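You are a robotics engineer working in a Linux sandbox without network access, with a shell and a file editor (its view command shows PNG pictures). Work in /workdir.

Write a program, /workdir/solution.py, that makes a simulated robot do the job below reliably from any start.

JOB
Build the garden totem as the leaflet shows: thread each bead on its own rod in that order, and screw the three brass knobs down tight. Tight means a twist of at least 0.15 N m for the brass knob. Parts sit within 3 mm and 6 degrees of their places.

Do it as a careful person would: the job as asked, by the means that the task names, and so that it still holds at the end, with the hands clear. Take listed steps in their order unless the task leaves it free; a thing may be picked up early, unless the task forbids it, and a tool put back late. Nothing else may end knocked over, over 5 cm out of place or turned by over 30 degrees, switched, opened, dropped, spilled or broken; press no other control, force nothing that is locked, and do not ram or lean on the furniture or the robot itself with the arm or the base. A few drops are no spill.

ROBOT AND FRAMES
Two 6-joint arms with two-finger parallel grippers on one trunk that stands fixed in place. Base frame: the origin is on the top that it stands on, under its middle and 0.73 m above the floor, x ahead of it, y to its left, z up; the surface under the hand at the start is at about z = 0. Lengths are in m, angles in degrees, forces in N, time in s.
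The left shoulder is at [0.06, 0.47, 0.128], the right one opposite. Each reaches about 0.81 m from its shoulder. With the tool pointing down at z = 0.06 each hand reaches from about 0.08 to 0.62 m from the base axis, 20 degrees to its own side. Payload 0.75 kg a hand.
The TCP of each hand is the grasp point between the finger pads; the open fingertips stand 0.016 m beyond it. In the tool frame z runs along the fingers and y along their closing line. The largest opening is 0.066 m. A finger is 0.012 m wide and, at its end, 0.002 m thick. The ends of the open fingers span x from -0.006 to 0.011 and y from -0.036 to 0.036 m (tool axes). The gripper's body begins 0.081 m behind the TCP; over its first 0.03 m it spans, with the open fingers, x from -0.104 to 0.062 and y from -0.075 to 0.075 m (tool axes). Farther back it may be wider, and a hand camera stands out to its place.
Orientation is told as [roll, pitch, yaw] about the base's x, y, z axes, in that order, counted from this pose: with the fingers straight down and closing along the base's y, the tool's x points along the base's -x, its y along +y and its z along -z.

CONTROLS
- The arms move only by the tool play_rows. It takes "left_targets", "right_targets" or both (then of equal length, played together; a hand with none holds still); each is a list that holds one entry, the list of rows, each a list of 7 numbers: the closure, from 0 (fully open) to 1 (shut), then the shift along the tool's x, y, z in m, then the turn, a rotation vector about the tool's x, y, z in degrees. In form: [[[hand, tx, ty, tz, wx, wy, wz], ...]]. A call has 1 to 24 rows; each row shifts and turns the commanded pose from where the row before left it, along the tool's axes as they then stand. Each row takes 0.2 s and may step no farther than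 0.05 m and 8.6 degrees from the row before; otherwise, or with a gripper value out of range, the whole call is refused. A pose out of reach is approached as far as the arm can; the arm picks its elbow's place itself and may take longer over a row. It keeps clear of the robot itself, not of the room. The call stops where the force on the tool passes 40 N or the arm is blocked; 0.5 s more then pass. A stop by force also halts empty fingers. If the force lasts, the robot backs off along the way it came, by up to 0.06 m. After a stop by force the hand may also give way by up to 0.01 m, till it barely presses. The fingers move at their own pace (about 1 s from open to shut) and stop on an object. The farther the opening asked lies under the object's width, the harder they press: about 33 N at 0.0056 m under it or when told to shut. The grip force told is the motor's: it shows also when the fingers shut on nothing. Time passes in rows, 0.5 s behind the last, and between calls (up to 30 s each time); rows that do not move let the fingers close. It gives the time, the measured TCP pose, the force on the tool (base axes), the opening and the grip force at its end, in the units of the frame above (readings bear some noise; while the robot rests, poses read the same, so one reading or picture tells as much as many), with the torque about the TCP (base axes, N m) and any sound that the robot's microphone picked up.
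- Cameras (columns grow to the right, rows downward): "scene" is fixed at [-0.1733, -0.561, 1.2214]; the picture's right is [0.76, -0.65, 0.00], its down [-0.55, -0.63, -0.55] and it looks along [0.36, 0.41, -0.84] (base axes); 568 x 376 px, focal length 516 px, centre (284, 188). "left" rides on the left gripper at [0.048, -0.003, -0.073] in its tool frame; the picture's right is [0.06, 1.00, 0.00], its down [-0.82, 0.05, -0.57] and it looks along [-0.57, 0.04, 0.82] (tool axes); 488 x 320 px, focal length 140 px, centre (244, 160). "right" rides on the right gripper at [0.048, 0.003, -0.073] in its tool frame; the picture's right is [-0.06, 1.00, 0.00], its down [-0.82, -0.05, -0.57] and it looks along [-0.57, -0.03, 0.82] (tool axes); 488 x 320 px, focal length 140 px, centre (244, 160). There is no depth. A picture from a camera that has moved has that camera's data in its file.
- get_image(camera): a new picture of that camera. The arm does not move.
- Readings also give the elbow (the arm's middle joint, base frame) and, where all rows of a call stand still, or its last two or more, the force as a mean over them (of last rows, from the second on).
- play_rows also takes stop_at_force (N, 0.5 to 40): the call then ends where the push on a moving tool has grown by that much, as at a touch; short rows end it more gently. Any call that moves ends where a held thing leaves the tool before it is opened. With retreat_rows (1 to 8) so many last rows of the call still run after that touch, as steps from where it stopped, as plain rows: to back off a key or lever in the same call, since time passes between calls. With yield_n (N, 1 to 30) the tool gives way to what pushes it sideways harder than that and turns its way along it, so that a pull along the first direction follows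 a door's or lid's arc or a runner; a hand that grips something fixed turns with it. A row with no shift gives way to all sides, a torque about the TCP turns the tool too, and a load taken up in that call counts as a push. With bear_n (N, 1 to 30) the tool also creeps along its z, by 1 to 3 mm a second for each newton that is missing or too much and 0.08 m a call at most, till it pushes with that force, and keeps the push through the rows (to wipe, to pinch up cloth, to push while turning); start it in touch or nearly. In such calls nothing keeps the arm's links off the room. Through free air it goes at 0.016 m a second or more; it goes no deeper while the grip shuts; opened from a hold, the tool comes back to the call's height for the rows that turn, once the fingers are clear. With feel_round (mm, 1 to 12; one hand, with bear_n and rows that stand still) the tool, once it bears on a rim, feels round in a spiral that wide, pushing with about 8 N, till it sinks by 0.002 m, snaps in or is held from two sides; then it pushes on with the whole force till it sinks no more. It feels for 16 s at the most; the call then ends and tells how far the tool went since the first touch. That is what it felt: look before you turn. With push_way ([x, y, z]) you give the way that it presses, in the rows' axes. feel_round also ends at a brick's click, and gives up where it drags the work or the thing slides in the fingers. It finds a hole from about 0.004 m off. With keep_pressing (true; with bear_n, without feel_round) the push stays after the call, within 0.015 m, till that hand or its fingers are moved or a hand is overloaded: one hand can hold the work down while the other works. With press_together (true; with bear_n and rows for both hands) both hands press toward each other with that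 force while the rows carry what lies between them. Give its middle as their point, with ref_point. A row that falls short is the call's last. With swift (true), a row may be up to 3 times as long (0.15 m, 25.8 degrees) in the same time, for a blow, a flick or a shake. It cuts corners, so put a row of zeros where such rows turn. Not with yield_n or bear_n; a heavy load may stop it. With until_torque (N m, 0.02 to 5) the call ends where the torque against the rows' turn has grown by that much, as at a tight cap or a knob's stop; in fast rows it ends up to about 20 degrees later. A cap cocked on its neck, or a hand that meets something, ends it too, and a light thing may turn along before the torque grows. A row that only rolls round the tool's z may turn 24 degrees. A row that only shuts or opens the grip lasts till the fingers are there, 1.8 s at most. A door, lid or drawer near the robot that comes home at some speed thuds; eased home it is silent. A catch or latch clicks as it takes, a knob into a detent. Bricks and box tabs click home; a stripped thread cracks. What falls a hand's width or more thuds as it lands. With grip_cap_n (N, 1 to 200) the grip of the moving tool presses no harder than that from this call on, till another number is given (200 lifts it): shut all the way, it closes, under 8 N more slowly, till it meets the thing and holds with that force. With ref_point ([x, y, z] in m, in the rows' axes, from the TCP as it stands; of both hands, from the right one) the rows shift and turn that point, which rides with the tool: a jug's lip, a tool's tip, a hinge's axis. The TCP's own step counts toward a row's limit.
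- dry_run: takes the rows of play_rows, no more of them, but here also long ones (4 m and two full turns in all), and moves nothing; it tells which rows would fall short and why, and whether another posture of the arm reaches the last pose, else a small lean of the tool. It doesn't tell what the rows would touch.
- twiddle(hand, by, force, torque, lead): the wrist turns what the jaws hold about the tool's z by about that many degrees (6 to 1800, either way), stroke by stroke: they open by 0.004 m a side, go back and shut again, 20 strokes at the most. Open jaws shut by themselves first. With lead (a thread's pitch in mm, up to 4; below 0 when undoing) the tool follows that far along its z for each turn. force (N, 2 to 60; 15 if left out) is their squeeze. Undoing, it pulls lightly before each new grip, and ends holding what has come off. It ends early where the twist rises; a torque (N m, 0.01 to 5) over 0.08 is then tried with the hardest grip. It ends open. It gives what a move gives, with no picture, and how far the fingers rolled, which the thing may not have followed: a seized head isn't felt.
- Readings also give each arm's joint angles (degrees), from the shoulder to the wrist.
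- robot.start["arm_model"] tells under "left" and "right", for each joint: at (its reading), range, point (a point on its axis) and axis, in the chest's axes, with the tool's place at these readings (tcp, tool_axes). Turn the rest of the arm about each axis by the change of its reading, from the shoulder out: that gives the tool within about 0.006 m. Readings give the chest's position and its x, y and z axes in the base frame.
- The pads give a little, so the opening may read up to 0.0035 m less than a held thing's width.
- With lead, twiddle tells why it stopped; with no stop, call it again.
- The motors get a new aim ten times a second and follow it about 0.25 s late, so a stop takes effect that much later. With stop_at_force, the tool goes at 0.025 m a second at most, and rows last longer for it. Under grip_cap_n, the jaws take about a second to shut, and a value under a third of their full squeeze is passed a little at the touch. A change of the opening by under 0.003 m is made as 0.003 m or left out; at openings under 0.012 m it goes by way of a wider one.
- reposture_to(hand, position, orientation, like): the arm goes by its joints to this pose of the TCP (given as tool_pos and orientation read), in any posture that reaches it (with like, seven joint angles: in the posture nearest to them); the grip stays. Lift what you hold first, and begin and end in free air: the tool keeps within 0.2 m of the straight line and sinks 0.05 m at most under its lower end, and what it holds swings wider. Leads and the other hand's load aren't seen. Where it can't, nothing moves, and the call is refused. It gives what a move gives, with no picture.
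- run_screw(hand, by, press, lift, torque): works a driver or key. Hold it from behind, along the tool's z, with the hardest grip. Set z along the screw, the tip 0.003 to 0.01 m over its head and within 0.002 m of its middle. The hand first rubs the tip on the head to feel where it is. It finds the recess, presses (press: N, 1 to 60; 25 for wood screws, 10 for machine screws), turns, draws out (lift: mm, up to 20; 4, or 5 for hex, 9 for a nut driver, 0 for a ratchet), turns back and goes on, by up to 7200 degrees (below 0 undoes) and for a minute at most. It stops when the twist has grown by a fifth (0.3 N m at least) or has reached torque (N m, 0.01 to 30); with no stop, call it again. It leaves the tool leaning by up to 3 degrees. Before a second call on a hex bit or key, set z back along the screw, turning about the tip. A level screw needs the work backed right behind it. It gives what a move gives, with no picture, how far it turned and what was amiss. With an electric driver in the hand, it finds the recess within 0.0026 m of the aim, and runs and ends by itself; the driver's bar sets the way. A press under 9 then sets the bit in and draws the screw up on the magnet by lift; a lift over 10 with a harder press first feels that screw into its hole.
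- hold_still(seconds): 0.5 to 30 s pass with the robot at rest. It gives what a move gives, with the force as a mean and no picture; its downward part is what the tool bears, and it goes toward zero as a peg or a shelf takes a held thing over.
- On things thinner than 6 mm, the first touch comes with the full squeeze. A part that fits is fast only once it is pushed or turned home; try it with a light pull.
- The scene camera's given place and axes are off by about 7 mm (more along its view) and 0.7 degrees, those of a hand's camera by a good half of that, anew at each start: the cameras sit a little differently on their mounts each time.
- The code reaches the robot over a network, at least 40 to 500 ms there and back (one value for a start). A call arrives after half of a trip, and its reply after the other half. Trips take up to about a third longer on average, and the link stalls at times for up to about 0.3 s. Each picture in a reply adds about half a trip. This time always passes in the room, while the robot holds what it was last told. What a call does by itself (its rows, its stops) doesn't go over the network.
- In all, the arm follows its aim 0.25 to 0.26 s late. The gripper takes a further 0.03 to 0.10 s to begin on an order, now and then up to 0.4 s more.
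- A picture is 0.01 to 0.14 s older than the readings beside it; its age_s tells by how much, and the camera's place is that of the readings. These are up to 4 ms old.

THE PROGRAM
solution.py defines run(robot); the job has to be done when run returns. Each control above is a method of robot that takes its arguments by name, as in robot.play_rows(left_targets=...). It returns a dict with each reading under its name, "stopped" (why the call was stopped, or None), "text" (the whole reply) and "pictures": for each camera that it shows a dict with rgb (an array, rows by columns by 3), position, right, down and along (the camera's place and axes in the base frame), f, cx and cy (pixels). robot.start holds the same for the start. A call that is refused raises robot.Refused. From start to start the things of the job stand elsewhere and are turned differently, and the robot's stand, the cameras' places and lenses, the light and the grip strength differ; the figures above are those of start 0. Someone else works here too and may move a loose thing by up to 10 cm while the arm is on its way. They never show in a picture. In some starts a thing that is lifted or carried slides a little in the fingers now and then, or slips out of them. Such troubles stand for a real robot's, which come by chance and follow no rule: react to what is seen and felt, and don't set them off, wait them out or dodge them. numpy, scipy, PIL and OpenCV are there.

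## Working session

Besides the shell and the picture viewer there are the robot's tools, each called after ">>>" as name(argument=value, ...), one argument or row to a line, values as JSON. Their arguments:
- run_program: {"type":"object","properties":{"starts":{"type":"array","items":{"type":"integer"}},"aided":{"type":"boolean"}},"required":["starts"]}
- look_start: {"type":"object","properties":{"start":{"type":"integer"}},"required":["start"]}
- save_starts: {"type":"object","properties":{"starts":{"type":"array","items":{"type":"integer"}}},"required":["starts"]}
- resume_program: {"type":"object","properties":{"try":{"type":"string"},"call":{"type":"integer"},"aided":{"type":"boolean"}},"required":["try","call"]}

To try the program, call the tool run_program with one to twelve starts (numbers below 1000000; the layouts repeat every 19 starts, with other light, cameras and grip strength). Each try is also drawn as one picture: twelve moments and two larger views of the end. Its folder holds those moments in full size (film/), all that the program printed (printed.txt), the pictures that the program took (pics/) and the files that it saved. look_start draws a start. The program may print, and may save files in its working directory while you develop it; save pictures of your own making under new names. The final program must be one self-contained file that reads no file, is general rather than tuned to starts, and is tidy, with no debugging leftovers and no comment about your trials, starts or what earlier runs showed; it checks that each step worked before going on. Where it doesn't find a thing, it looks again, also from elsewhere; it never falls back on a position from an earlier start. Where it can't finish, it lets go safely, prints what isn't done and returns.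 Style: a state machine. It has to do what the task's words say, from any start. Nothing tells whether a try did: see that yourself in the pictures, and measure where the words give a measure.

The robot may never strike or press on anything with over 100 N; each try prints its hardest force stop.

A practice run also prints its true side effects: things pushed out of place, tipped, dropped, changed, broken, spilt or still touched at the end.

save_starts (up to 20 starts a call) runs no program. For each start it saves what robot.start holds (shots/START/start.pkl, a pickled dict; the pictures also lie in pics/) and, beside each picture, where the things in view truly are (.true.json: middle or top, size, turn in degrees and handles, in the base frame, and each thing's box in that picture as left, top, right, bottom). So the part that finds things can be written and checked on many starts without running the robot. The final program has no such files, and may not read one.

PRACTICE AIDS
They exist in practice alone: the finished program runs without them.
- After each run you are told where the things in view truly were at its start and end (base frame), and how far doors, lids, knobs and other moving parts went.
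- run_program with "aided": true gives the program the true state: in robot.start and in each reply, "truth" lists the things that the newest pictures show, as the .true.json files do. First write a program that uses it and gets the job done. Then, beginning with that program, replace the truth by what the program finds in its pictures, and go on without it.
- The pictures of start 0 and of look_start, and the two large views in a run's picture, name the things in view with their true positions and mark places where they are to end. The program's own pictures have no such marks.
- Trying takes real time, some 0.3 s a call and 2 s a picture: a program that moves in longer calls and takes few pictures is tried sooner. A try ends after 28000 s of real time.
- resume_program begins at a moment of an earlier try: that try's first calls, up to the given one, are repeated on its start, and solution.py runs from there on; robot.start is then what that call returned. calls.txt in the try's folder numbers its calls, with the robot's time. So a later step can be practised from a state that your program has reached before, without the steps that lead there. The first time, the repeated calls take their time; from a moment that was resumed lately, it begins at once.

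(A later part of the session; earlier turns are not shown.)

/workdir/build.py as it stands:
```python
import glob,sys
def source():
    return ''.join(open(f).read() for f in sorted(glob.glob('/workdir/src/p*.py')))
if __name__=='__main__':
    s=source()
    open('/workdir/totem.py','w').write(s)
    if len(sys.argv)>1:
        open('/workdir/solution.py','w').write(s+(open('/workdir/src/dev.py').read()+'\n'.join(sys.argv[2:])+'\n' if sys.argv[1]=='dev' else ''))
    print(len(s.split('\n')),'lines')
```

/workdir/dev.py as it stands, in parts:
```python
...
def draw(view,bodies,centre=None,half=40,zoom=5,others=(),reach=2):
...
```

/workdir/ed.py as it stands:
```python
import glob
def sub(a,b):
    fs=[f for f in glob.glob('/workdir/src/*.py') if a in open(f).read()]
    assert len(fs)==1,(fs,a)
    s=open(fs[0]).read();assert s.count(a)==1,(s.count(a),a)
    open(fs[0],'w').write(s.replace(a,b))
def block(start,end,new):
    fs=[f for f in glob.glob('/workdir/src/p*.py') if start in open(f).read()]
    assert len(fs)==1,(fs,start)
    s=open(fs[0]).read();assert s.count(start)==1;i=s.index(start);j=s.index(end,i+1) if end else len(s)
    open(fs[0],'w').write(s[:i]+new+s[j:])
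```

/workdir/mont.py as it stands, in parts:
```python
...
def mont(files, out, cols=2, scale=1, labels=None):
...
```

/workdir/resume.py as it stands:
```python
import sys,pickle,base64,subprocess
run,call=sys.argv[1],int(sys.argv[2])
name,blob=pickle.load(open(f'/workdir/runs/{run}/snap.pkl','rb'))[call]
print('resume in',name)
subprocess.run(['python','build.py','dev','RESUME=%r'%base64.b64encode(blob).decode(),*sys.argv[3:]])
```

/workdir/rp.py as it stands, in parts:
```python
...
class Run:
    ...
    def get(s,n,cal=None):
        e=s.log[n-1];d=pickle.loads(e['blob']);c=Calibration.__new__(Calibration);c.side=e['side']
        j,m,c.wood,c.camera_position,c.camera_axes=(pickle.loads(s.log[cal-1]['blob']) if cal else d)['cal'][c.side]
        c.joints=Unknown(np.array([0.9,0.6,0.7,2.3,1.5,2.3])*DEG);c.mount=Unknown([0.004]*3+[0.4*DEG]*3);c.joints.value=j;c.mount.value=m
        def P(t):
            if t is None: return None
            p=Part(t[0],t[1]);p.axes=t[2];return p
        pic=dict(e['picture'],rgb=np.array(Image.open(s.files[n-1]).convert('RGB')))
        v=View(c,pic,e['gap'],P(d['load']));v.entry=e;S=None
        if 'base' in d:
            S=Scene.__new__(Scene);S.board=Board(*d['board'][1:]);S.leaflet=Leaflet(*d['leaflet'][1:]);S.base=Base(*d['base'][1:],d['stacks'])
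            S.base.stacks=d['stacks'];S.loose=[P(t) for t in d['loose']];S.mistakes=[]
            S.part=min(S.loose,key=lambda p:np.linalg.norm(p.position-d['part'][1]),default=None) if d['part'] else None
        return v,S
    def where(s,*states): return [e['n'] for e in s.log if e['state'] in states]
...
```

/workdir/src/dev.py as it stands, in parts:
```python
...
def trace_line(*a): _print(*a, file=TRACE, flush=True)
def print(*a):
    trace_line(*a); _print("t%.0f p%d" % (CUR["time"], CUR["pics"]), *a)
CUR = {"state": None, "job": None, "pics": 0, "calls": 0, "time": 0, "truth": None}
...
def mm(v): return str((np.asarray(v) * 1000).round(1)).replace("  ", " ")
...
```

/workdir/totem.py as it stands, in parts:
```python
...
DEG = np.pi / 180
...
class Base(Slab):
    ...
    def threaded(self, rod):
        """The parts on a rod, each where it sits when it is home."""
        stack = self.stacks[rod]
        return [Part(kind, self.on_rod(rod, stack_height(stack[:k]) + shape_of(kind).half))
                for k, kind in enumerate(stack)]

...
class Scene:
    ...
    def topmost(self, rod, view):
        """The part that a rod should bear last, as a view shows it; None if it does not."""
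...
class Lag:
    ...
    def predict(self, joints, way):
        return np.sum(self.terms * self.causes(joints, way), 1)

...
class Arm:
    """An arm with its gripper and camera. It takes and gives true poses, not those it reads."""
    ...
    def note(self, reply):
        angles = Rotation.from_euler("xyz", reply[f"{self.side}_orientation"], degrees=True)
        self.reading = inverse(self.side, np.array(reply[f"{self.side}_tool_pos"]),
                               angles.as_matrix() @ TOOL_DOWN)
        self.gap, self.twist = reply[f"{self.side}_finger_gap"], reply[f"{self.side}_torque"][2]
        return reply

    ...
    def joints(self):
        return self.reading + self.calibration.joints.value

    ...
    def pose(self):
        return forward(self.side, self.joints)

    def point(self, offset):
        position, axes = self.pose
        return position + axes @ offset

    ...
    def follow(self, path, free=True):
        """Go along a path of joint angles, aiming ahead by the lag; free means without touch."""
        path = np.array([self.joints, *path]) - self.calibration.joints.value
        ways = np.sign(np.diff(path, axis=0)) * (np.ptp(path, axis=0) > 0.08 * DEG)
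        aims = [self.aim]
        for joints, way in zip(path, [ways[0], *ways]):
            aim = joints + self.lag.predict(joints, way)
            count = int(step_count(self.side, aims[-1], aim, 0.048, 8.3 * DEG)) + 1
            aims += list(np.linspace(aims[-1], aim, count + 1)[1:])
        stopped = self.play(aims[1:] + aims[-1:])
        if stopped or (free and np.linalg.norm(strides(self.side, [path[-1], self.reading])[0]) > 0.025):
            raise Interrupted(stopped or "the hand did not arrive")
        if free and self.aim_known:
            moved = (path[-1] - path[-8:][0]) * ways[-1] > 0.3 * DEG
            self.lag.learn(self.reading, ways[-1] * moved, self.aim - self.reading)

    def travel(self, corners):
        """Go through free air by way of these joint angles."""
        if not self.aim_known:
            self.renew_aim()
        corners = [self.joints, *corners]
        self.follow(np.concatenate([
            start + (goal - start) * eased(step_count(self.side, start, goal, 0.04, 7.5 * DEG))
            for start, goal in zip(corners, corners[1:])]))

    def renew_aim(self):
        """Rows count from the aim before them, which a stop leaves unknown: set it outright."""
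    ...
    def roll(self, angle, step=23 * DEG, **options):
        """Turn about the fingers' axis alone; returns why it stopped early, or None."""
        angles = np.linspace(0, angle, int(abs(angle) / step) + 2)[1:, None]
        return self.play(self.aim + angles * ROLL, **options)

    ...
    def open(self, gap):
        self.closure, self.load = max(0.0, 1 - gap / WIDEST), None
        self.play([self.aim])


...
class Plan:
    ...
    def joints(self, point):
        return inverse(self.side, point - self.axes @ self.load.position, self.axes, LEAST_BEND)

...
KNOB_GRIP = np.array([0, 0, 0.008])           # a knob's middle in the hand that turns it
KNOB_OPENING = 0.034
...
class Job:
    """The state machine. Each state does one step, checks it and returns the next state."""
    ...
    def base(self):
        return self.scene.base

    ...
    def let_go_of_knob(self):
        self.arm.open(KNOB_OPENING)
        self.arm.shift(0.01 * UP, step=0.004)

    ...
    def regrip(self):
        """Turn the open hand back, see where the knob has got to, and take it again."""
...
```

```bash
cd /workdir; awk '/examine.*brass knob/{f=1} f' runs/027_start1/trace.txt | grep -v "fit_load\|best_plan\|follow_" | awk '/^(screw|regrip|tighten)/{printf "\n%s %s ",$1,$4;next} /^ /{gsub(/ +/," ");printf "%s;",$0;next} {printf "\n%s",$0}' | cut -c1-230
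```

```text
examine t804 c375 p88 cpu49 rod 0 brass knob #1 recognise True 0.83 [353.6 192.7 23.4] tilt 0;
approach t820 c382 p90 cpu50 rod 0 brass knob #1
grasp t825 c385 p91 cpu51 rod 0 brass knob #1 move [ 0.1 0.1 -0.1]; centre [ 0.1 0.1 -0.1]; move [-0.7 0.5 -2.2];
inspect t834 c388 p91 cpu51 rod 0 brass knob #1
aim t834 c389 p92 cpu51 rod 0 brass knob #1
thread t838 c391 p93 cpu51 rod 0 brass knob #1 move [-0.3 0.2 -2.8]; centre [-0.3 0.2 1.2]; move [0.3 0.2 1.4];
screw p93  roll 146 -> 149 twist 0.01 gap 24.3; move [-0.9 0.6 -2.8];
regrip p93  topmost 0.59 [1.7 0.5 4.1]; move [-0.3 -1. -2.2]; centre [ 0.4 0.3 -18.5];
screw p94  roll 300 -> 149 twist -0.02 gap 28.9; move [-0.4 0.9 -1.1];
regrip p94  topmost 0.55 [ 0.2 -0.1 4.8]; move [-0.1 -1. -1.4]; centre [ 0.6 -0.1 -2.5];
screw p95  roll 300 -> 149 twist 0.03 gap 24.1; move [-0.4 0.6 -4.3];
regrip p95  topmost 0.58 [-0.2 0.4 6.8]; move [-0.3 -0.2 0.9]; centre [-0.3 -0.2 0.9];
screw p96  roll 300 -> 149 twist 0.02 gap 24.1; move [ 0.4 -0.2 -2.8];
regrip p96  topmost 0.55 [0.2 1.3 5.8]; move [ 1. 1.1 -0.7]; centre [-0.6 0.6 -3.2];
screw p97  roll 301 -> 149 twist 0.00 gap 24.1; move [ 0.6 -0.4 -0.7];
regrip p97  topmost 0.56 [-0.1 0.5 4.8]; move [-0.5 -1.6 -1.2]; centre [-0. 0.1 1.5];
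screw p98  roll 301 -> 149 twist 0.03 gap 24.1; move [-0.7 -0.3 -1.2];
regrip p98  topmost 0.56 [0. 0.2 3.5]; move [-0.3 -1.1 0.5]; centre [-0.1 0.2 3. ];
screw p99  roll 300 -> 149 twist 0.06 gap 24.1; move [ 0.4 -0.9 -1.6];
regrip p99  topmost 0.58 [0.7 0.1 2.8]; move [-0.6 -0.7 2.2]; centre [ 0.5 -0.5 3.7];
screw p100  roll 300 -> 150 twist 0.00 gap 23.8; move [-0.2 -0.3 -0.8];
regrip p100  topmost 0.56 [-0.1 -0.5 3. ]; move [-0.4 -0.5 1.3]; centre [-0.4 -0.5 1.3];
screw p101  roll 300 -> 149 twist 0.05 gap 24.1; move [-0.2 -1.5 -0.6];
regrip p101  topmost 0.53 [0.2 0.3 2.6]; move [-0.4 -0.8 1.8]; centre [ 0.5 -0.4 0.4];
screw p102  ! 984.3 [] stopped in row 5 (left hand): the torque grew by the amount asked; the commanded pose is now the measured one; roll 300 -> -67 twist -0.19 gap 24.1; move [-1.1 -0.9 13. ];
regrip p102  topmost 0.45 [ 0.5 -1.3 5.1]; move [-1.3 -2.4 5. ]; centre [-1.1 -1.2 28.3];
regrip: is 
recover t999 c483 p103 cpu52 rod 0 brass knob #1
verify t1001 c485 p103 cpu52 rod 0 brass knob #2 topmost 0.54 [ 0.6 -0.7 0.2];
regrip p104  topmost 0.56 [ 0.4 -1.2 0.1]; move [-0.5 -0.9 5.8]; centre [0. 0. 5.9];
tighten p105  roll 4 -> -146 twist 0.22 gap 23.8; roll 4 -> -142 twist 0.15 gap 23.8; roll 4 -> -138 twist 0.07 gap 23.8; roll 4 -> -134 twist 0.18 gap 23.8; roll 4 -> -131 twist 0.24 gap 23.8;
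screw p105  ! 1028.9 [] stopped in row 13 (left hand): the held thing left the tool; the commanded pose is now the measured one; roll 281 -> 129 twist -0.02 gap 0.0; move [ 0. -0.2 13.1];
regrip p105  topmost 0.60 [ 0.1 -2. 4.5]; move [-0.2 -0.8 11.3]; centre [ 0.1 -0.6 13.9];
regrip: is 
recover t1043 c509 p106 cpu53 rod 0 brass knob #2
verify t1045 c511 p106 cpu53 rod 0 brass knob #3 topmost 0.58 [ 0.8 -0.7 1.2];
regrip p107  topmost 0.58 [ 0.6 -0.6 -0.5]; move [-1. -1. 2.9]; centre [0.5 0. 3.9];
tighten p108  roll 4 -> -147 twist 0.15 gap 23.9; roll 4 -> -143 twist 0.15 gap 24.1; roll 4 -> -139 twist 0.21 gap 24.1; roll 4 -> -135 twist 0.16 gap 24.3; roll 4 -> -131 twist 0.22 gap 24.3;
screw p108  roll 281 -> 150 twist 0.14 gap 23.8; move [ 0.4 -1.1 2.1];
regrip p108  topmost 0.59 [ 0.2 -0.7 1.7]; move [-0.5 -1.5 -2.9]; centre [ 0.6 -0.1 -2.6];
screw p109  ! 1085.5 [] stopped in row 2 (left hand): the torque grew by the amount asked; the commanded pose is now the measured one; roll 299 -> -144 twist -0.25 gap 24.3; move [-0.2 -0.1 11.6];
regrip p109  topmost 0.47 [ 0.6 -2.7 5.9]; move [-0.6 -1.9 10.4]; centre [ 0.1 -0.6 14.7];
regrip: is 
recover t1095 c543 p110 cpu53 rod 0 brass knob #3
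verify t1097 c545 p110 cpu53 rod 0 brass knob #4 topmost 0.67 [ 0.9 -1. 1.8];
regrip p111  topmost 0.58 [ 0.9 -1.5 1.6]; move [-0.1 -0.2 3.5]; centre [-0.1 -0.2 3.5];
tighten p112  roll 4 -> -146 twist 0.10 gap 24.1; roll 4 -> -143 twist 0.16 gap 24.1; roll 4 -> -139 twist 0.21 gap 24.1; roll 4 -> -135 twist 0.20 gap 24.3; roll 4 -> -131 twist 0.14 gap 23.9;
screw p112  ! 1121.4 [] stopped in row 3 (left hand): the torque grew by the amount asked; the commanded pose is now the measured one; roll 281 -> -114 twist -0.06 gap 23.9; move [ 0.1 0.2 10.4];
regrip p112  topmost 0.46 [ 0.3 -3.7 7.1]; move [-1.1 -0.8 18.1]; centre [ 0.5 0.4 26.7];
regrip: is 
recover t1134 c569 p113 cpu53 rod 0 brass knob #4
verify t1136 c571 p113 cpu53 rod 0 brass knob #5 topmost 0.68 [ 0.9 -0.8 0.8];
regrip p114  topmost 0.58 [ 0.7 -1.1 0.1]; move [-0.9 -0.3 1.9]; centre [ 0.2 -0.5 1.4];
tighten p115  roll 4 -> -147 twist 0.14 gap 24.1; roll 4 -> -143 twist 0.15 gap 24.1; roll 4 -> -139 twist 0.22 gap 24.1; roll 4 -> -135 twist 0.22 gap 24.3; roll 4 -> -131 twist 0.21 gap 24.3;
examine t1164 c589 p115 cpu54 rod 2 brass knob #1 recognise True 0.69 [429.3 56.7 23.1] tilt 0;
approach t1174 c594 p117 cpu55 rod 2 brass knob #1
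grasp t1178 c597 p118 cpu55 rod 2 brass knob #1 move [ 0.6 -0.8 1.7]; centre [ 0.5 -0.2 0.3]; move [ 0.5 -0.1 0. ];
inspect t1189 c602 p118 cpu55 rod 2 brass knob #1
put_down t1189 c603 p119 cpu56 rod 2 brass knob #1 move [ 1.6 -0.6 0.8]; move [1.2 0.2 1.5];
examine t1204 c608 p120 cpu57 rod 2 brass knob #2 recognise True 0.80 [380.9 359.4 22.7] tilt 0;
approach t1210 c613 p122 cpu57 rod 2 brass knob #2
grasp t1215 c616 p123 cpu58 rod 2 brass knob #2 move [ 2.2 -1.5 1.4]; centre [-0.2 -0.5 2.7]; move [ 1.2 -1. 1.4];
inspect t1228 c623 p123 cpu58 rod 2 brass knob #2
aim t1228 c624 p124 cpu58 rod 2 brass knob #2
thread t1235 c627 p125 cpu59 rod 2 brass knob #2 move [ 0. -0.5 -1.6]; centre [ 0. -0.5 2.4]; move [ 0.7 -0.8 2.3];
screw p125  roll 149 -> 150 twist 0.01 gap 24.3; move [ 0.3 -1.1 1.5];
regrip p125  topmost 0.46 [0.7 0.5 6.4]; move [ 0.1 -2. 1.9]; centre [0.4 0.3 3.3];
screw p126  roll 299 -> 149 twist 0.00 gap 24.1; move [ 0.5 -1.7 0.5];
regrip p126  topmost 0.43 [-0.4 0.7 6.6]; move [ 0.4 -0.8 0.7]; centre [ 0.6 0. -0.1];
screw p127  roll 300 -> 149 twist -0.02 gap 24.1; move [ 0.1 -0.8 0.8];
regrip p127  topmost 0.43 [-0.6 0.8 6.8]; move [ 0.5 -1.1 2.6]; centre [0.4 0.4 4.2];
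screw p128  roll 300 -> 149 twist 0.01 gap 24.1; move [ 0.2 -1. 1.5];
regrip p128  topmost 0.42 [0.1 0.3 5. ]; move [ 0.1 -0. 0.1]; centre [ 0.1 -0. 0.1];
screw p129  roll 300 -> 149 twist 0.02 gap 24.1; move [-0.2 -0.1 -0.8];
regrip p129  topmost 0.39 [-0. 0.6 4.8]; move [ 0.5 0.4 -1.9]; centre [ 0.5 0.4 -1.9];
screw p130  roll 300 -> 149 twist 0.03 gap 24.1; move [ 0.6 -0.8 0.3];
regrip p130  topmost 0.40 [-0.1 0.3 3.3]; move [-0.5 -0.4 -4. ]; centre [-0.5 -0.4 -4. ];
screw p131  roll 300 -> 149 twist 0.03 gap 23.9; move [ 0.2 -0.9 1.1];
regrip p131  topmost 0.38 [0. 0.1 2.2]; move [ 0.7 -0.8 -2.3]; centre [-0.4 0.5 -2.3];
screw p132  roll 300 -> 149 twist 0.04 gap 24.3; move [ 0.7 -1. 4.2];
regrip p132  topmost 0.38 [-0.7 0.7 2.3]; move [0.6 0. 1.3]; centre [0.6 0. 1.3];
screw p133  ! 1361.2 [] stopped in row 4 (left hand): the torque grew by the amount asked; the commanded pose is now the measured one; roll 300 -> -98 twist -0.11 gap 24.1; move [-0.1 -1.8 3.9];
regrip p133  topmost 0.36 [0.2 0.4 1.8]; move [-0.8 -1.2 3.3]; centre [-0.6 0. 3.6];
tighten p134  roll 4 -> -148 twist 0.11 gap 24.1; roll 4 -> -144 twist 0.13 gap 24.1; roll 4 -> -140 twist 0.15 gap 24.1; roll 4 -> -136 twist 0.14 gap 23.9; roll 4 -> -132 twist 0.16 gap 23.9;
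screw p134  ! 1376.2 [] stopped in row 3 (left hand): the torque grew by the amount asked; the commanded pose is now the measured one; roll 282 -> -108 twist -0.13 gap 23.0; move [4.4 0.2 4.6];
regrip p134  topmost 0.30 [-2. 0.4 8.1]; move [3.3 1.1 0.3]; centre [3.1 0.7 6.9];
regrip: is 
recover t1391 c716 p135 cpu59 rod 2 brass knob #2
verify t1394 c718 p135 cpu59 rod 2 brass knob #3 topmost 0.88 [ 0.5 -5.4 32.2];
regrip p136  topmost 0.29 [-0.1 -0. 0.6]; move [-0.1 0.3 2.1]; centre [-0.1 0.3 2.1];
tighten p137  roll 4 -> -146 twist 0.14 gap 24.1; roll 4 -> -142 twist 0.20 gap 24.3; roll 4 -> -138 twist 0.20 gap 24.3; roll 4 -> -134 twist 0.19 gap 24.3; roll 4 -> -130 twist 0.21 gap 24.3;
examine t1422 c736 p137 cpu60 rod 1 brass knob #1 recognise True 0.58 [515. 126.9 11.6] tilt 129;
approach t1436 c742 p139 cpu60 rod 1 brass knob #1
grasp t1446 c746 p140 cpu61 rod 1 brass knob #1 move [-2.3 -0.6 0.2]; centre [-0.6 0.3 1.2]; move [-1. 0.2 -1.1];
inspect t1456 c750 p140 cpu61 rod 1 brass knob #1
put_down t1456 c751 p141 cpu61 rod 1 brass knob #1 move [-1.9 -0.5 0.6]; move [-0.2 0. 1.7];
examine t1472 c757 p142 cpu61 rod 1 brass knob #2 recognise True 0.52 [353.7 305.6 22.9] tilt 179;
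approach t1479 c762 p144 cpu62 rod 1 brass knob #2
grasp t1490 c766 p145 cpu63 rod 1 brass knob #2 move [-1.2 1.2 -0.1]; centre [-0.2 0.5 -1.1]; move [0.6 1. 0.9];
inspect t1500 c771 p145 cpu63 rod 1 brass knob #2
put_down t1500 c772 p146 cpu63 rod 1 brass knob #2 move [-0.7 1.5 -0.9]; move [0.6 1.7 0.2];
examine t1518 c778 p147 cpu63 rod 1 brass knob #3 recognise True 0.57 [319.8 288.3 26.9] tilt 41;
approach t1525 c783 p149 cpu64 rod 1 brass knob #3
grasp t1534 c786 p150 cpu67 rod 1 brass knob #3 move [-0.3 0.5 0.6]; centre [-0.3 0.5 0.6]; move [-0.5 1.1 -0.4];
inspect t1542 c789 p150 cpu67 rod 1 brass knob #3
put_down t1542 c790 p151 cpu68 rod 1 brass knob #3 move [-0.6 2.5 -1.1]; move [ 0.2 2.2 -0.1];
examine t1557 c796 p152 cpu68 rod 1 brass knob #4 recognise True 0.69 [458. 323.5 24. ] tilt 0;
approach t1564 c801 p154 cpu68 rod 1 brass knob #4
grasp t1576 c805 p155 cpu69 rod 1 brass knob #4 move [-0.4 -1.2 -0.5]; centre [ 0.1 -0.2 -0.5]; move [ 0.8 1.9 -1.2];
inspect t1586 c809 p155 cpu69 rod 1 brass knob #4
aim t1586 c810 p156 cpu69 rod 1 brass knob #4
thread t1590 c812 p157 cpu70 rod 1 brass knob #4 move [ 0.4 1.5 -0.7]; centre [-0. 0.3 2.8]; move [ 1.3 0.1 -0.1];
screw p157  roll 154 -> 149 twist -0.03 gap 24.3; move [-0.4 0.8 -3.4];
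regrip p157  topmost 0.65 [1.1 0.9 4.8]; move [ 0.4 0.2 -5. ]; centre [ 0.4 0.2 -5. ];
screw p158  roll 299 -> 149 twist -0.02 gap 24.1; move [-0.4 1. -0.4];
regrip p158  topmost 0.68 [-0.1 0.1 4.3]; move [ 0.1 0.5 -0.2]; centre [ 0.1 0.5 -0.2];
screw p159  roll 300 -> 149 twist 0.04 gap 24.1; move [-0.1 1.8 -0.7];
regrip p159  topmost 0.70 [-0. -0.3 3.4]; move [ 0. 0.6 -0.1]; centre [ 0. 0.6 -0.1];
screw p160  roll 300 -> 150 twist 0.07 gap 24.1; move [0.4 1.1 0.5];
regrip p160  topmost 0.69 [0.1 0.2 1.4]; move [ 0.1 0.3 -4.6]; centre [ 0.1 0.3 -4.6];
screw p161  roll 300 -> 149 twist 0.01 gap 24.1; move [-0.2 -0. 0.6];
regrip p161  topmost 0.62 [-0. 0.4 1.5]; move [0. 1.2 1.2]; centre [-0.2 0.4 1. ];
screw p162  roll 300 -> 149 twist 0.03 gap 24.1; move [0. 1.4 1. ];
regrip p162  topmost 0.68 [-0.2 0.4 0.3]; move [ 0.5 0.4 -4.3]; centre [ 0.5 0.4 -4.3];
screw p163  roll 300 -> 149 twist 0.03 gap 23.9; move [0.3 0.1 0.5];
regrip p163  topmost 0.67 [ 0.1 -0.5 0.2]; move [-0.8 0.1 2.2]; centre [-0.1 -0.4 3.1];
screw p164  ! 1696.5 [] stopped in row 12 (left hand): the torque grew by the amount asked; the commanded pose is now the measured one; roll 300 -> 82 twist -0.17 gap 24.3; move [-0.5 -1. 6.7];
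regrip p164  topmost 0.71 [ 0.1 1. -2.1]; move [-0.9 -2.7 0.9]; centre [-0.4 -1.2 14.5];
regrip: is 
recover t1712 c878 p165 cpu70 rod 1 brass knob #4
verify t1715 c880 p165 cpu70 rod 1 brass knob #5 topmost 0.84 [ 0.1 0.1 -2.5];
regrip p166  topmost 0.65 [ 0.2 0. -0.4]; move [-0.4 -1.7 -3.7]; centre [-0.2 -0.4 -3.8];
tighten p167  roll 4 -> -146 twist 0.16 gap 23.9; roll 4 -> -143 twist 0.19 gap 23.9; roll 4 -> -139 twist 0.17 gap 23.9; roll 4 -> -135 twist 0.22 gap 23.9; roll 4 -> -131 twist 0.26 gap 24.1;
screw p167  ! 1742.2 [] stopped in row 9 (left hand): the held thing left the tool; the commanded pose is now the measured one; roll 281 -> 44 twist -0.01 gap 0.0; move [-0.5 -1.2 8.3];
regrip p167  topmost 0.65 [-0.4 0.7 -0.8]; move [-1.2 -2.3 -0.5]; centre [-0.3 -0.5 1.8];
tighten p168  roll 4 -> -148 twist 0.18 gap 24.1; roll 4 -> -144 twist 0.20 gap 24.1; roll 4 -> -140 twist 0.20 gap 24.1; roll 4 -> -136 twist 0.16 gap 24.3; roll 4 -> -132 twist 0.20 gap 24.3;
finish t1761 c911 p168 cpu71 rod 1 brass knob #5
END t1767 c915 p168 cpu71 {0, 1, 2} [6, 7, 6]
```

View /workdir/runs/027_start1/film.png

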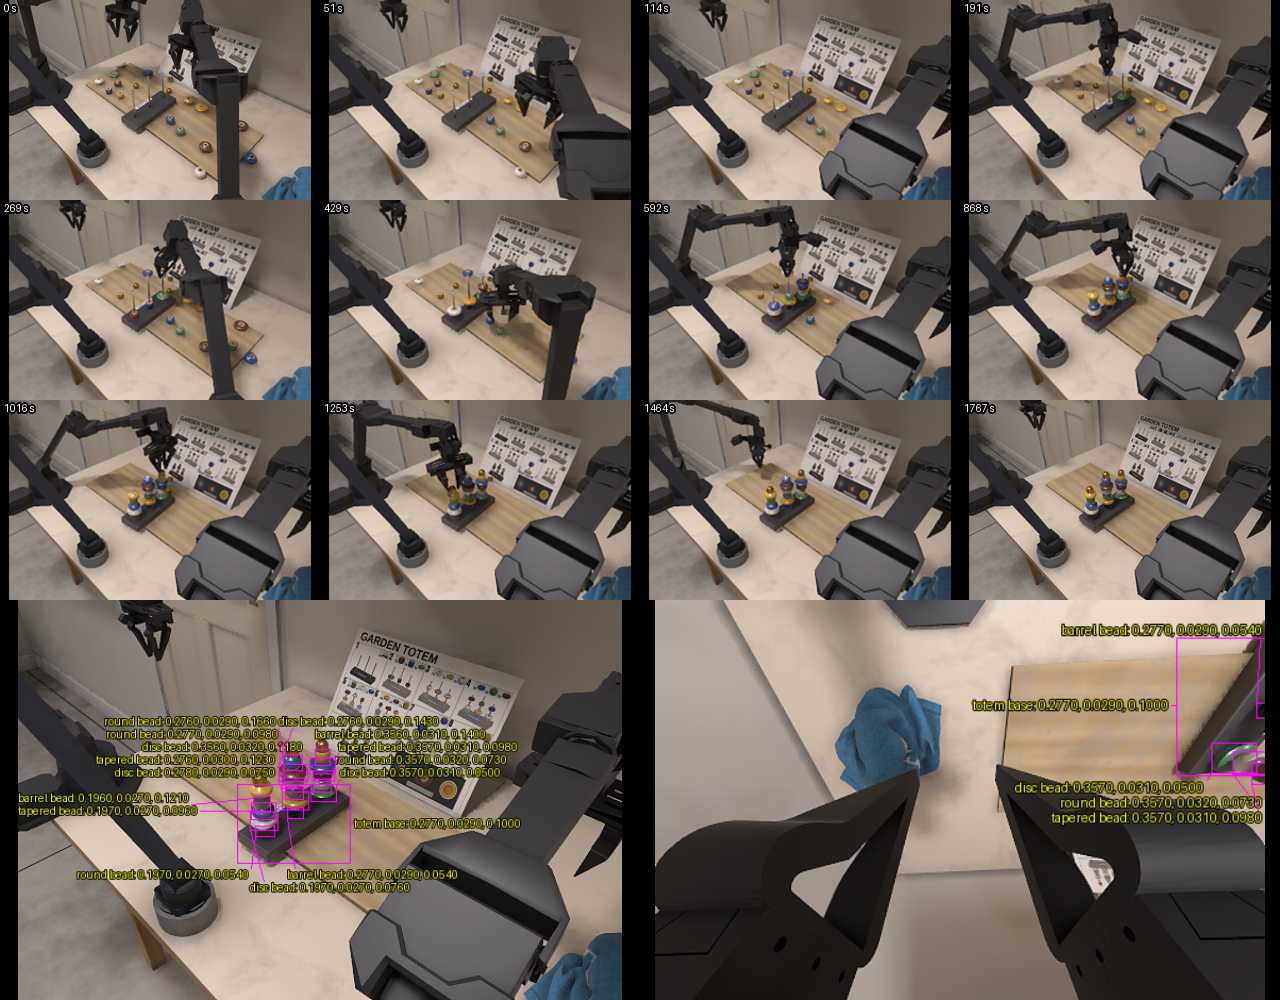

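```bash
cd /workdir && grep -n "^regrip\|^tighten" runs/027_start1/trace.txt | sed -n 7,10p; grep -n "twiddle\|until_torque" exp1[0-2].py exp9.py | head -20; cat > e1.py <<'E'
from ed import *
sub('''        path = np.array([self.joints, *path]) - self.calibration.joints.value
''','''        if free and not self.aim_known:
            self.renew_aim()
        path = np.array([self.joints, *path]) - self.calibration.joints.value
''')
sub('''            aim = joints + self.lag.predict(joints, way)
''','''            aim = np.where(ways.any(0), joints + self.lag.predict(joints, way), self.aim)
''')
sub('''        if not self.aim_known:
            self.renew_aim()
        corners''','''        corners''')
E
python e1.py
```

```text
472:regrip t945 c452 p99 cpu52 rod 0 brass knob #1
479:regrip t961 c460 p100 cpu52 rod 0 brass knob #1
486:regrip t975 c467 p101 cpu52 rod 0 brass knob #1
494:regrip t987 c475 p102 cpu52 rod 0 brass knob #1
exp9.py:23:        r=robot.twiddle(hand='right',by=200,lead=1,torque=0.3);A.note(r);st('tw',r)
```

```bash
cd /workdir && cat > x1.txt <<'E'
def yaw(arm):
    r = arm.robot.get_image(camera=arm.side)
    return [(round(t["yaw"], 1), mm(t["centre"])) for t in r["truth"] if "knob" in t["name"] and t["centre"][2] > 0.1]
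_renew = Arm.renew_aim
def renew(a):
    p = a.pose[0]; _renew(a); trace_line("     renew", mm(a.pose[0] - p))
Arm.renew_aim = renew
_n2 = Arm.note
def n2(self, reply):
    CUR["gf"] = reply[f"{self.side}_gripper_force"]; CUR["text"] = reply["text"]; return _n2(self, reply)
Arm.note = n2
def tighten(self):
    arm = self.arm
    print("yaw", yaw(arm), "gf", CUR["gf"])
    def again(depth=0.008):
        self.let_go_of_knob(); KNOB_GRIP[2] = depth; self.regrip()
    for thr, step in ((0.15, 4), (0.2, 4), (0.25, 4), (0.3, 4), (0.2, 12), (0.25, 12), (0.3, 12), (0.25, 23), (0.3, 23)):
        q = arm.reading[5]
        s = arm.roll(45 * DEG, step=step * DEG, until_torque=thr)
        print("thr", thr, "step", step, "stopped", bool(s), "rolled %.0f twist %.2f gap %.1f" % ((arm.reading[5] - q) / DEG, arm.twist, arm.gap * 1000), "z", mm(arm.point(KNOB_GRIP) - self.base.threaded(self.rod)[-1].position))
        again()
    print("yaw", yaw(arm))
    for depth in (0.006, 0.010):
        again(depth)
        tw = []
        for _ in range(12):
            arm.roll(2 * DEG); tw.append((round(arm.twist, 2), round(arm.gap * 1000, 1)))
        print("depth", depth, mm(arm.point(KNOB_GRIP) - self.base.threaded(self.rod)[-1].position), tw)
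        tw = []
        for _ in range(4):
            arm.note(arm.robot.hold_still(seconds=0.5)); tw.append(round(arm.twist, 2))
        print("rest", tw)
    trace_line(CUR["text"])
    print("yaw", yaw(arm))
    arm.open(KNOB_OPENING)
    tw = []
    for _ in range(10):
        arm.roll(4 * DEG); tw.append(round(arm.twist, 2))
    print("free", tw)
Job.tighten = tighten
E
python resume.py 027_start1 467 "$(cat x1.txt)"
```

```text
1965 lines
resume in regrip
```

>>> resume_program(
  try="027_start1",
  call=467,
  aided=true,
)

```text
start 1: the program crashed; ended at 975 s after 0 calls; force stops 0; side effects: none; picture: runs/028_start1/film.png
truly, at the start (base frame, m): totem base middle [0.28, 0.02, 0.1], turned -177.0 degrees; disc bead middle [0.35, 0.349, 0.021], turned 90.0 degrees; round bead middle [0.193, -0.301, 0.014], turned 153.0 degrees; tapered bead middle [0.282, -0.254, 0.024], turned -164.0 degrees; disc bead middle [0.473, 0.241, 0.021], turned 32.0 degrees; barrel bead middle [0.26, 0.185, 0.025], turned 90.0 degrees; barrel bead middle [0.245, 0.25, 0.025], turned 136.0 degrees; disc bead middle [0.442, -0.114, 0.021], turned 94.0 degrees; round bead middle [0.277, -0.144, 0.026], turned 175.0 degrees; tapered bead middle [0.26, 0.349, 0.024], turned 90.0 degrees; disc bead middle [0.461, -0.285, 0.021], turned 54.0 degrees; round bead middle [0.294, -0.079, 0.026], turned 115.0 degrees; round bead middle [0.306, 0.264, 0.026], turned -157.0 degrees; disc bead middle [0.431, 0.402, 0.018], turned 46.0 degrees; tapered bead middle [0.354, -0.386, 0.013], turned -167.0 degrees; barrel bead middle [0.35, -0.319, 0.025], turned 90.0 degrees
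truly, at the end (base frame, m): totem base middle [0.28, 0.023, 0.1], turned -175.0 degrees; disc bead middle [0.36, 0.031, 0.05], turned 56.0 degrees; round bead middle [0.36, 0.031, 0.073], turned 81.0 degrees; tapered bead middle [0.36, 0.03, 0.098], turned -116.0 degrees; disc bead middle [0.359, 0.031, 0.118], turned 5.0 degrees; barrel bead middle [0.359, 0.031, 0.14], turned 167.0 degrees; barrel bead middle [0.28, 0.024, 0.054], turned 128.0 degrees; disc bead middle [0.281, 0.024, 0.075], turned 110.0 degrees; round bead middle [0.28, 0.023, 0.098], turned -171.0 degrees; tapered bead middle [0.28, 0.024, 0.123], turned 68.0 degrees; disc bead middle [0.279, 0.023, 0.143], turned 97.0 degrees; round bead middle [0.279, 0.024, 0.166], turned 127.0 degrees; round bead middle [0.201, 0.016, 0.054], turned -159.0 degrees; disc bead middle [0.2, 0.016, 0.076], turned 7.0 degrees; tapered bead middle [0.201, 0.016, 0.096], turned 59.0 degrees; barrel bead middle [0.2, 0.016, 0.121], turned -172.0 degrees
Traceback (most recent call last):
  File "solution.py", line 2046, in run
    job = CUR["job"] = Job(robot)
                       ~~~^^^^^^^
  File "solution.py", line 1567, in __init__
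    self.arms = {side: Arm(robot, side) for side in SIDES}
                       ~~~^^^^^^^^^^^^^
  File "solution.py", line 1040, in __init__
    self.picture = self.note(robot.start)["pictures"][side]
                   ~~~~~~~~~~~~~~~~~~~~~~~~~~~~~~~~~~^^^^^^
KeyError: 'left'
```

```bash
cd /workdir && cat > e1.py <<'E'
from ed import *
sub('''CUR["job"] = Job(robot)
''','''CUR["job"] = Job.__new__(Job) if RESUME else Job(robot)
''')
E
python e1.py; python resume.py 027_start1 467 "$(cat x1.txt)"
```

```text
1965 lines
resume in regrip
```

>>> resume_program(
  try="027_start1",
  call=467,
  aided=true,
)

```text
start 1: the program ran to its end; ended at 1668 s after 464 calls; force stops 0; side effects: none; picture: runs/029_start1/film.png
truly, at the start (base frame, m): totem base middle [0.28, 0.02, 0.1], turned -177.0 degrees; disc bead middle [0.35, 0.349, 0.021], turned 90.0 degrees; round bead middle [0.193, -0.301, 0.014], turned 153.0 degrees; tapered bead middle [0.282, -0.254, 0.024], turned -164.0 degrees; disc bead middle [0.473, 0.241, 0.021], turned 32.0 degrees; barrel bead middle [0.26, 0.185, 0.025], turned 90.0 degrees; barrel bead middle [0.245, 0.25, 0.025], turned 136.0 degrees; disc bead middle [0.442, -0.114, 0.021], turned 94.0 degrees; round bead middle [0.277, -0.144, 0.026], turned 175.0 degrees; tapered bead middle [0.26, 0.349, 0.024], turned 90.0 degrees; disc bead middle [0.461, -0.285, 0.021], turned 54.0 degrees; round bead middle [0.294, -0.079, 0.026], turned 115.0 degrees; round bead middle [0.306, 0.264, 0.026], turned -157.0 degrees; disc bead middle [0.431, 0.402, 0.018], turned 46.0 degrees; tapered bead middle [0.354, -0.386, 0.013], turned -167.0 degrees; barrel bead middle [0.35, -0.319, 0.025], turned 90.0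 degrees
truly, at the end (base frame, m): totem base middle [0.277, 0.038, 0.1], turned -180.0 degrees; disc bead middle [0.357, 0.039, 0.05], turned 52.0 degrees; round bead middle [0.357, 0.04, 0.073], turned 76.0 degrees; tapered bead middle [0.357, 0.039, 0.098], turned -121.0 degrees; disc bead middle [0.356, 0.039, 0.118], turned 0.0 degrees; barrel bead middle [0.356, 0.039, 0.14], turned 162.0 degrees; barrel bead middle [0.277, 0.039, 0.054], turned 124.0 degrees; disc bead middle [0.278, 0.039, 0.075], turned 105.0 degrees; round bead middle [0.277, 0.038, 0.098], turned -176.0 degrees; tapered bead middle [0.276, 0.039, 0.123], turned 63.0 degrees; disc bead middle [0.276, 0.039, 0.143], turned 92.0 degrees; round bead middle [0.276, 0.039, 0.166], turned 122.0 degrees; round bead middle [0.197, 0.038, 0.054], turned -164.0 degrees; disc bead middle [0.197, 0.038, 0.076], turned 2.0 degrees; tapered bead middle [0.197, 0.038, 0.096], turned 53.0 degrees; barrel bead middle [0.196, 0.038, 0.121], turned -178.0 degrees
left the tool; the commanded pose is now the measured one
t1408 p149 thr 0.3 step 4 stopped True rolled 45 twist -0.02 gap 0.0 z [-13.4 -4.3  5.5]
t1421 p150 thr 0.2 step 12 stopped True rolled 7 twist -0.15 gap 24.3 z [1. 2. 1.9]
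t1434 p151 thr 0.25 step 12 stopped False rolled 44 twist 0.03 gap 21.1 z [-7.2 -2.4 -0.3]
t1446 p152     ! 1445.8 [] stopped in row 4 (left hand): the held thing left the tool; the commanded pose is now the measured one
t1446 p152 thr 0.3 step 12 stopped True rolled 44 twist 0.01 gap 0.0 z [-13.  -3.2  5.5]
t1457 p153     ! 1456.8 [] stopped in row 2 (left hand): the held thing left the tool; the commanded pose is now the measured one
t1457 p153 thr 0.25 step 23 stopped True rolled 45 twist -0.03 gap 0.0 z [-11.4 -2.4  5. ]
t1468 p154     ! 1468.0 [] stopped in row 2 (left hand): the held thing left the tool; the commanded pose is now the measured one
t1468 p154 tighten: the knob is not in the hand as it should be
t1484 p156 regrip: the knob does not show on its rod
t1505 p159 yaw [] gf 25.9
t1506 p159 thr 0.15 step 4 stopped True rolled 2 twist -0.18 gap 24.1 z [ 0. -0.4 -0.3]
t1516 p160 thr 0.2 step 4 stopped True rolled 11 twist -0.19 gap 24.1 z [ 0.4 -0.4 1.1]
t1535 p161 thr 0.25 step 4 stopped False rolled 44 twist 0.27 gap 23.9 z [ 3.8 1.9 -3.4]
t1553 p162 thr 0.3 step 4 stopped False rolled 44 twist 0.19 gap 24.1 z [1.6 0.3 2.1]
t1562 p163 thr 0.2 step 12 stopped True rolled 16 twist -0.13 gap 24.3 z [ 0.2 -0.2 0.1]
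t1572 p164 thr 0.25 step 12 stopped False rolled 44 twist 0.18 gap 24.3 z [ 0.5 -0.3 1.2]
t1584 p165 thr 0.3 step 12 stopped False rolled 44 twist 0.13 gap 23.0 z [-5.1 -2.8 -1.4]
t1595 p166 thr 0.25 step 23 stopped False rolled 44 twist 0.14 gap 23.0 z [-4.5 -2.1 -2.7]
t1606 p167 thr 0.3 step 23 stopped False rolled 44 twist -0.01 gap 22.4 z [-5.7 -2.  0.6]
t1614 p168 yaw []
t1632 p169 depth 0.006 [-0.8 -1.  1.1] [(0.16, 24.1), (0.16, 24.1), (0.2, 24.1), (0.17, 24.1), (0.1, 24.1), (0.14, 24.1), (0.13, 24.1), (0.16, 24.1), (0.16, 24.1), (0.23, 24.1), (0.24, 24.1), (0.21, 24.1)]
t1636 p169 rest [0.1, 0.12, 0.09, 0.12]
t1654 p170 depth 0.01 [ 0.8 1. -1.9] [(0.17, 24.1), (0.16, 24.1), (0.19, 24.1), (0.22, 24.1), (0.12, 24.1), (0.18, 24.1), (0.15, 24.1), (0.18, 24.1), (0.21, 24.1), (0.24, 24.1), (0.22, 24.1), (0.23, 24.1)]
t1658 p170 rest [0.16, 0.15, 0.11, 0.12]
t1658 p170 yaw []
t1668 p170 free [-0.04, 0.04, -0.01, 0.04, -0.01, -0.02, -0.02, -0.01, 0.02, 0.0]
t1668 p170 END t1668 c928 p170 cpu17 set() [5, 6, 6]
```

```bash
cd /workdir; grep -v "^     \(move\|centre\|roll\)" runs/029_start1/trace.txt | cut -c1-250 | head -150
```

```text
regrip t975 c467 p101 cpu1 rod 0 brass knob #1
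     topmost 0.42 [ 0.6 -1.2 5.2]
screw t986 c475 p102 cpu1 rod 0 brass knob #1
    ! 987.9 [] stopped in row 4 (left hand): the torque grew by the amount asked; the commanded pose is now the measured one
     renew [-0.3 0.2 1.9]
regrip t992 c479 p102 cpu1 rod 0 brass knob #1
     topmost 0.41 [ 0.3 -0.6 4.5]
tighten t998 c485 p103 cpu1 rod 0 brass knob #1
yaw [] gf 25.8
    ! 1000.4 [] stopped in row 4 (left hand): the held thing left the tool; the commanded pose is now the measured one
thr 0.15 step 4 stopped True rolled 11 twist 0.00 gap 0.0 z [-1.2 -0.5 16.4]
     renew [ 0.2 -0.3 2.5]
regrip t1004 c489 p103 cpu1 rod 0 brass knob #1
     topmost 0.50 [-0. -1.2 8.1]
    ! 1015.8 [] stopped in row 5 (left hand): the held thing left the tool; the commanded pose is now the measured one
thr 0.2 step 4 stopped True rolled 16 twist -0.01 gap 0.0 z [-2.5 -2.8 3.8]
     renew [ 0.2 -0.3 0.9]
regrip t1020 c500 p104 cpu1 rod 0 brass knob #1
     topmost 0.33 [ 1.8 0.2 14.6]
tighten: the knob is not in the hand as it should be
recover t1026 c506 p105 cpu1 rod 0 brass knob #1
verify t1030 c508 p105 cpu1 rod 0 brass knob #2
     follow_base False 0.20 [-1.2 -0.9 0.6] [-0.2 -0.8  0.4]
     topmost 0.04 None
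     follow_base False 0.14 [-1.2 -0.9 0.6] [-0.2 -0.8  0.4]
     topmost 0.00 None
     follow_base False 0.18 [-1.2 -0.9 0.6] [-0.2 -0.8  0.4]
     topmost 0.01 None
examine t1041 c514 p108 cpu3 rod 0 brass knob #3
     recognise True 0.61 [429.2 56.1 22.9] tilt 0
approach t1051 c519 p110 cpu4 rod 0 brass knob #3
     best_plan left cost 4.6 lean 28 slant 28 rod False at [429.2 56.1 22.9] gap 43
     follow_part True 0.79 [-1.  0.1 -0. ] at [428.1 56.2 22.9]
grasp t1063 c523 p111 cpu4 rod 0 brass knob #3
inspect t1076 c530 p111 cpu4 rod 0 brass knob #3
     fit_load 0.68 [0. 0.1 8. ] tilt -28 (was [-1.3 -0.  8.9] -28) gap 24.5
     best_plan left cost 3.2 lean 28 slant 28 rod False at [440. 260.  26.2] gap 35
put_down t1076 c531 p112 cpu4 rod 0 brass knob #3
     fit_load 0.71 [-0.4 0.  8.7] tilt -28 (was [0. 0.1 8. ] -28) gap 24.5
examine t1091 c537 p113 cpu7 rod 0 brass knob #4
     recognise True 0.80 [440.2 259.8 23.5] tilt 0
approach t1099 c542 p115 cpu7 rod 0 brass knob #4
     best_plan left cost 0.7 lean 0 slant 0 rod False at [440.2 259.8 23.5] gap 43
     follow_part True 0.83 [ 0.5 -0.7 -0.3] at [440.7 259.1 23.2]
grasp t1105 c545 p116 cpu9 rod 0 brass knob #4
inspect t1118 c552 p116 cpu9 rod 0 brass knob #4
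     fit_load 0.72 [-0.2 0.  8.1] tilt 0 (was [-0.3 -0.  8.3] 0) gap 24.3
     best_plan left cost 0.4 lean 1 slant 0 rod True at [357.  22.7 175. ] gap 34
aim t1118 c553 p117 cpu9 rod 0 brass knob #4
     fit_load 0.79 [-0.1 0.1 8. ] tilt 0 (was [-0.2 0.  8.1] 0) gap 24.3
     follow_base False 0.13 [-1.2 -0.9 0.6] [-0.2 -0.8  0.4]
inspect t1122 c555 p118 cpu9 rod 0 brass knob #5
     fit_load 0.78 [-0.1 0.1 8.1] tilt 0 (was [-0.1 0.1 8. ] 0) gap 24.3
     best_plan left cost 0.2 lean 1 slant 0 rod True at [357.  22.7 175. ] gap 34
aim t1122 c556 p119 cpu9 rod 0 brass knob #5
     fit_load 0.75 [-0.1 0.1 8. ] tilt 0 (was [-0.1 0.1 8.1] 0) gap 24.3
     follow_base False 0.17 [-1.2 -0.9 0.6] [-0.2 -0.8  0.4]
search t1125 c558 p120 cpu9 rod 0 brass knob #5
     follow_base True 0.52 [-2.4 7.6 -0. ] [ 0.1 -0.8  4.3]
inspect t1161 c579 p130 cpu11 rod 0 brass knob #6
     fit_load 0.72 [ 1.5 -0.  7.1] tilt 8 (was [-0.1 0.1 8. ] 0) gap 24.3
     best_plan left cost 3.1 lean 8 slant 8 rod False at [380. 360.  24.1] gap 35
put_down t1161 c580 p131 cpu11 rod 0 brass knob #6
     fit_load 0.81 [ 2. -0.1 7.1] tilt 8 (was [ 1.5 -0.  7.1] 8) gap 24.3
examine t1175 c585 p132 cpu13 rod 2 brass knob #1
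     recognise True 0.84 [380.2 359.5 23. ] tilt 0
approach t1181 c590 p134 cpu13 rod 2 brass knob #1
     best_plan left cost 0.5 lean 0 slant 0 rod False at [380.2 359.5 23. ] gap 43
     follow_part True 0.89 [ 0.6 -0.3 -0.4] at [380.8 359.2 22.6]
grasp t1186 c593 p135 cpu14 rod 2 brass knob #1
inspect t1200 c600 p135 cpu14 rod 2 brass knob #1
     fit_load 0.73 [ 0.2 -0.1 8.7] tilt 0 (was [ 0.1 -0.  7. ] 0) gap 24.3
     best_plan left cost 0.3 lean 1 slant 0 rod True at [195.4 15.1 177.9] gap 34
aim t1200 c601 p136 cpu14 rod 2 brass knob #1
     fit_load 0.72 [0.5 0.1 7.8] tilt 0 (was [ 0.2 -0.1 8.7] 0) gap 24.3
     follow_base True 0.50 [ 0.6 -0.7 -0.4] [-0.1 -0.8 -0.1]
     follow_rod True 0.44 [ 0.2 -0. -0. ] tip [196.4 15. 166.6]
     best_plan left cost 0.1 lean 1 slant 0 rod True at [196.3 15. 177.6] gap 34
thread t1206 c604 p137 cpu14 rod 2 brass knob #1
screw t1217 c611 p137 cpu14 rod 2 brass knob #1
regrip t1222 c614 p137 cpu15 rod 2 brass knob #1
     topmost 0.41 [0.8 0.4 6. ]
screw t1230 c618 p138 cpu15 rod 2 brass knob #1
regrip t1236 c621 p138 cpu15 rod 2 brass knob #1
     topmost 0.45 [-0. -0.2 5.5]
screw t1244 c626 p139 cpu15 rod 2 brass knob #1
regrip t1251 c629 p139 cpu15 rod 2 brass knob #1
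     topmost 0.43 [-0.1 0.4 4.4]
screw t1262 c636 p140 cpu15 rod 2 brass knob #1
regrip t1268 c639 p140 cpu15 rod 2 brass knob #1
     topmost 0.44 [0.2 0.8 2.6]
screw t1277 c645 p141 cpu15 rod 2 brass knob #1
regrip t1283 c648 p141 cpu15 rod 2 brass knob #1
     topmost 0.35 [-1.5 0.6 4.5]
screw t1296 c656 p142 cpu15 rod 2 brass knob #1
regrip t1302 c659 p142 cpu15 rod 2 brass knob #1
     topmost 0.40 [-0.2 0.4 2.4]
screw t1313 c666 p143 cpu15 rod 2 brass knob #1
regrip t1319 c669 p143 cpu15 rod 2 brass knob #1
     topmost 0.38 [-0.2 0.2 2.2]
screw t1332 c677 p144 cpu15 rod 2 brass knob #1
regrip t1338 c680 p144 cpu15 rod 2 brass knob #1
     topmost 0.39 [-0.1 0.3 0.9]
screw t1345 c684 p145 cpu15 rod 2 brass knob #1
    ! 1347.0 [] stopped in row 4 (left hand): the torque grew by the amount asked; the commanded pose is now the measured one
     renew [-0.2 0.3 0.1]
regrip t1351 c688 p145 cpu15 rod 2 brass knob #1
     topmost 0.35 [-0.1 -0.6 1.8]
tighten t1360 c695 p146 cpu15 rod 2 brass knob #1
yaw [] gf 26.5
    ! 1362.2 [] stopped in row 4 (left hand): the torque grew by the amount asked; the commanded pose is now the measured one
thr 0.15 step 4 stopped True rolled 12 twist -0.16 gap 24.1 z [-0.2 -0.4 -2.3]
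     renew [-0.1 0.3 0.1]
regrip t1366 c699 p146 cpu15 rod 2 brass knob #1
     topmost 0.37 [0.1 0.2 1.3]
thr 0.2 step 4 stopped False rolled 44 twist 0.08 gap 22.4 z [-5.6 -2.4 2.2]
regrip t1382 c709 p147 cpu15 rod 2 brass knob #1
     topmost 0.34 [-0.3 0.4 2.4]
thr 0.25 step 4 stopped False rolled 44 twist 0.11 gap 21.7 z [-6.9 -2.9 -0.1]
regrip t1394 c716 p148 cpu15 rod 2 brass knob #1
     topmost 0.37 [-0.3 0.4 2.6]
    ! 1408.5 [] stopped in row 12 (left hand): the held thing left the tool; the commanded pose is now the measured one
thr 0.3 step 4 stopped True rolled 45 twist -0.02 gap 0.0 z [-13.4 -4.3  5.5]
     renew [-0.1 0.4 0.1]
regrip t1412 c727 p149 cpu15 rod 2 brass knob #1
     topmost 0.35 [-1.  0.9 4.5]
    ! 1420.7 [] stopped in row 3 (left hand): the torque grew by the amount asked; the commanded pose is now the measured one
thr 0.2 step 12 stopped True rolled 7 twist -0.15 gap 24.3 z [1. 2. 1.9]
     renew [-0.1 0.2 0.2]
regrip t1424 c736 p150 cpu16 rod 2 brass knob #1
     topmost 0.34 [0.4 0.4 4.2]
thr 0.25 step 12 stopped False rolled 44 twist 0.03 gap 21.1 z [-7.2 -2.4 -0.3]
regrip t1437 c746 p151 cpu16 rod 2 brass knob #1
     topmost 0.35 [-0.2 0.7 3.8]
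    ! 1445.8 [] stopped in row 4 (left hand): the held thing left the tool; the commanded pose is now the measured one
thr 0.3 step 12 stopped True rolled 44 twist 0.01 gap 0.0 z [-13.  -3.2  5.5]
     renew [-0.1 -0.1 0.1]
regrip t1450 c755 p152 cpu16 rod 2 brass knob #1
     topmost 0.35 [-1.5 0.4 7.8]
    ! 1456.8 [] stopped in row 2 (left hand): the held thing left the tool; the commanded pose is now the measured one
thr 0.25 step 23 stopped True rolled 45 twist -0.03 gap 0.0 z [-11.4 -2.4  5. ]
     renew [-0.  0.1 0.1]
regrip t1461 c763 p153 cpu16 rod 2 brass knob #1
     topmost 0.36 [-0.9 0.3 9.6]
    ! 1468.0 [] stopped in row 2 (left hand): the held thing left the tool; the commanded pose is now the measured one
tighten: the knob is not in the hand as it should be
recover t1468 c768 p154 cpu16 rod 2 brass knob #1
verify t1471 c770 p154 cpu16 rod 2 brass knob #2
     renew [ 0.1 -0.1 0.2]
     follow_base True 0.48 [ 0.9 6. -0.6] [ 0.1 -0.7 -6.5]
```

```bash
cd /workdir && cat > e1.py <<'E'
s=open('rp.py').read()
s=s.replace("e=s.log[n-1];","n-=s.log[0]['n']-1;e=s.log[n-1];")
open('rp.py','w').write(s)
E
python e1.py; cat > w4.py <<'E'
from rp import *
ims=[];lab=[]
for name,ns in (('029_start1',(102,103,104,105,138,145,150,153)),('027_start1',(94,101,158,164))):
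    R=Run(name)
    for n in ns:
        v,S=R.get(n);rod=v.entry['rod'];k=S.topmost(rod,v);seat=S.base.threaded(rod)[-1]
        ims.append(draw(v,[k or seat],seat.position,half=40,zoom=4));lab.append(f'{n} {((k.position-seat.position)*1000).round(1) if k else None} h{(v.tool_position-seat.position)[2]*1000:.0f}')
mont(ims,'v/m.png',4,1,lab)
E
python w4.py
```

```text
(no output)
```

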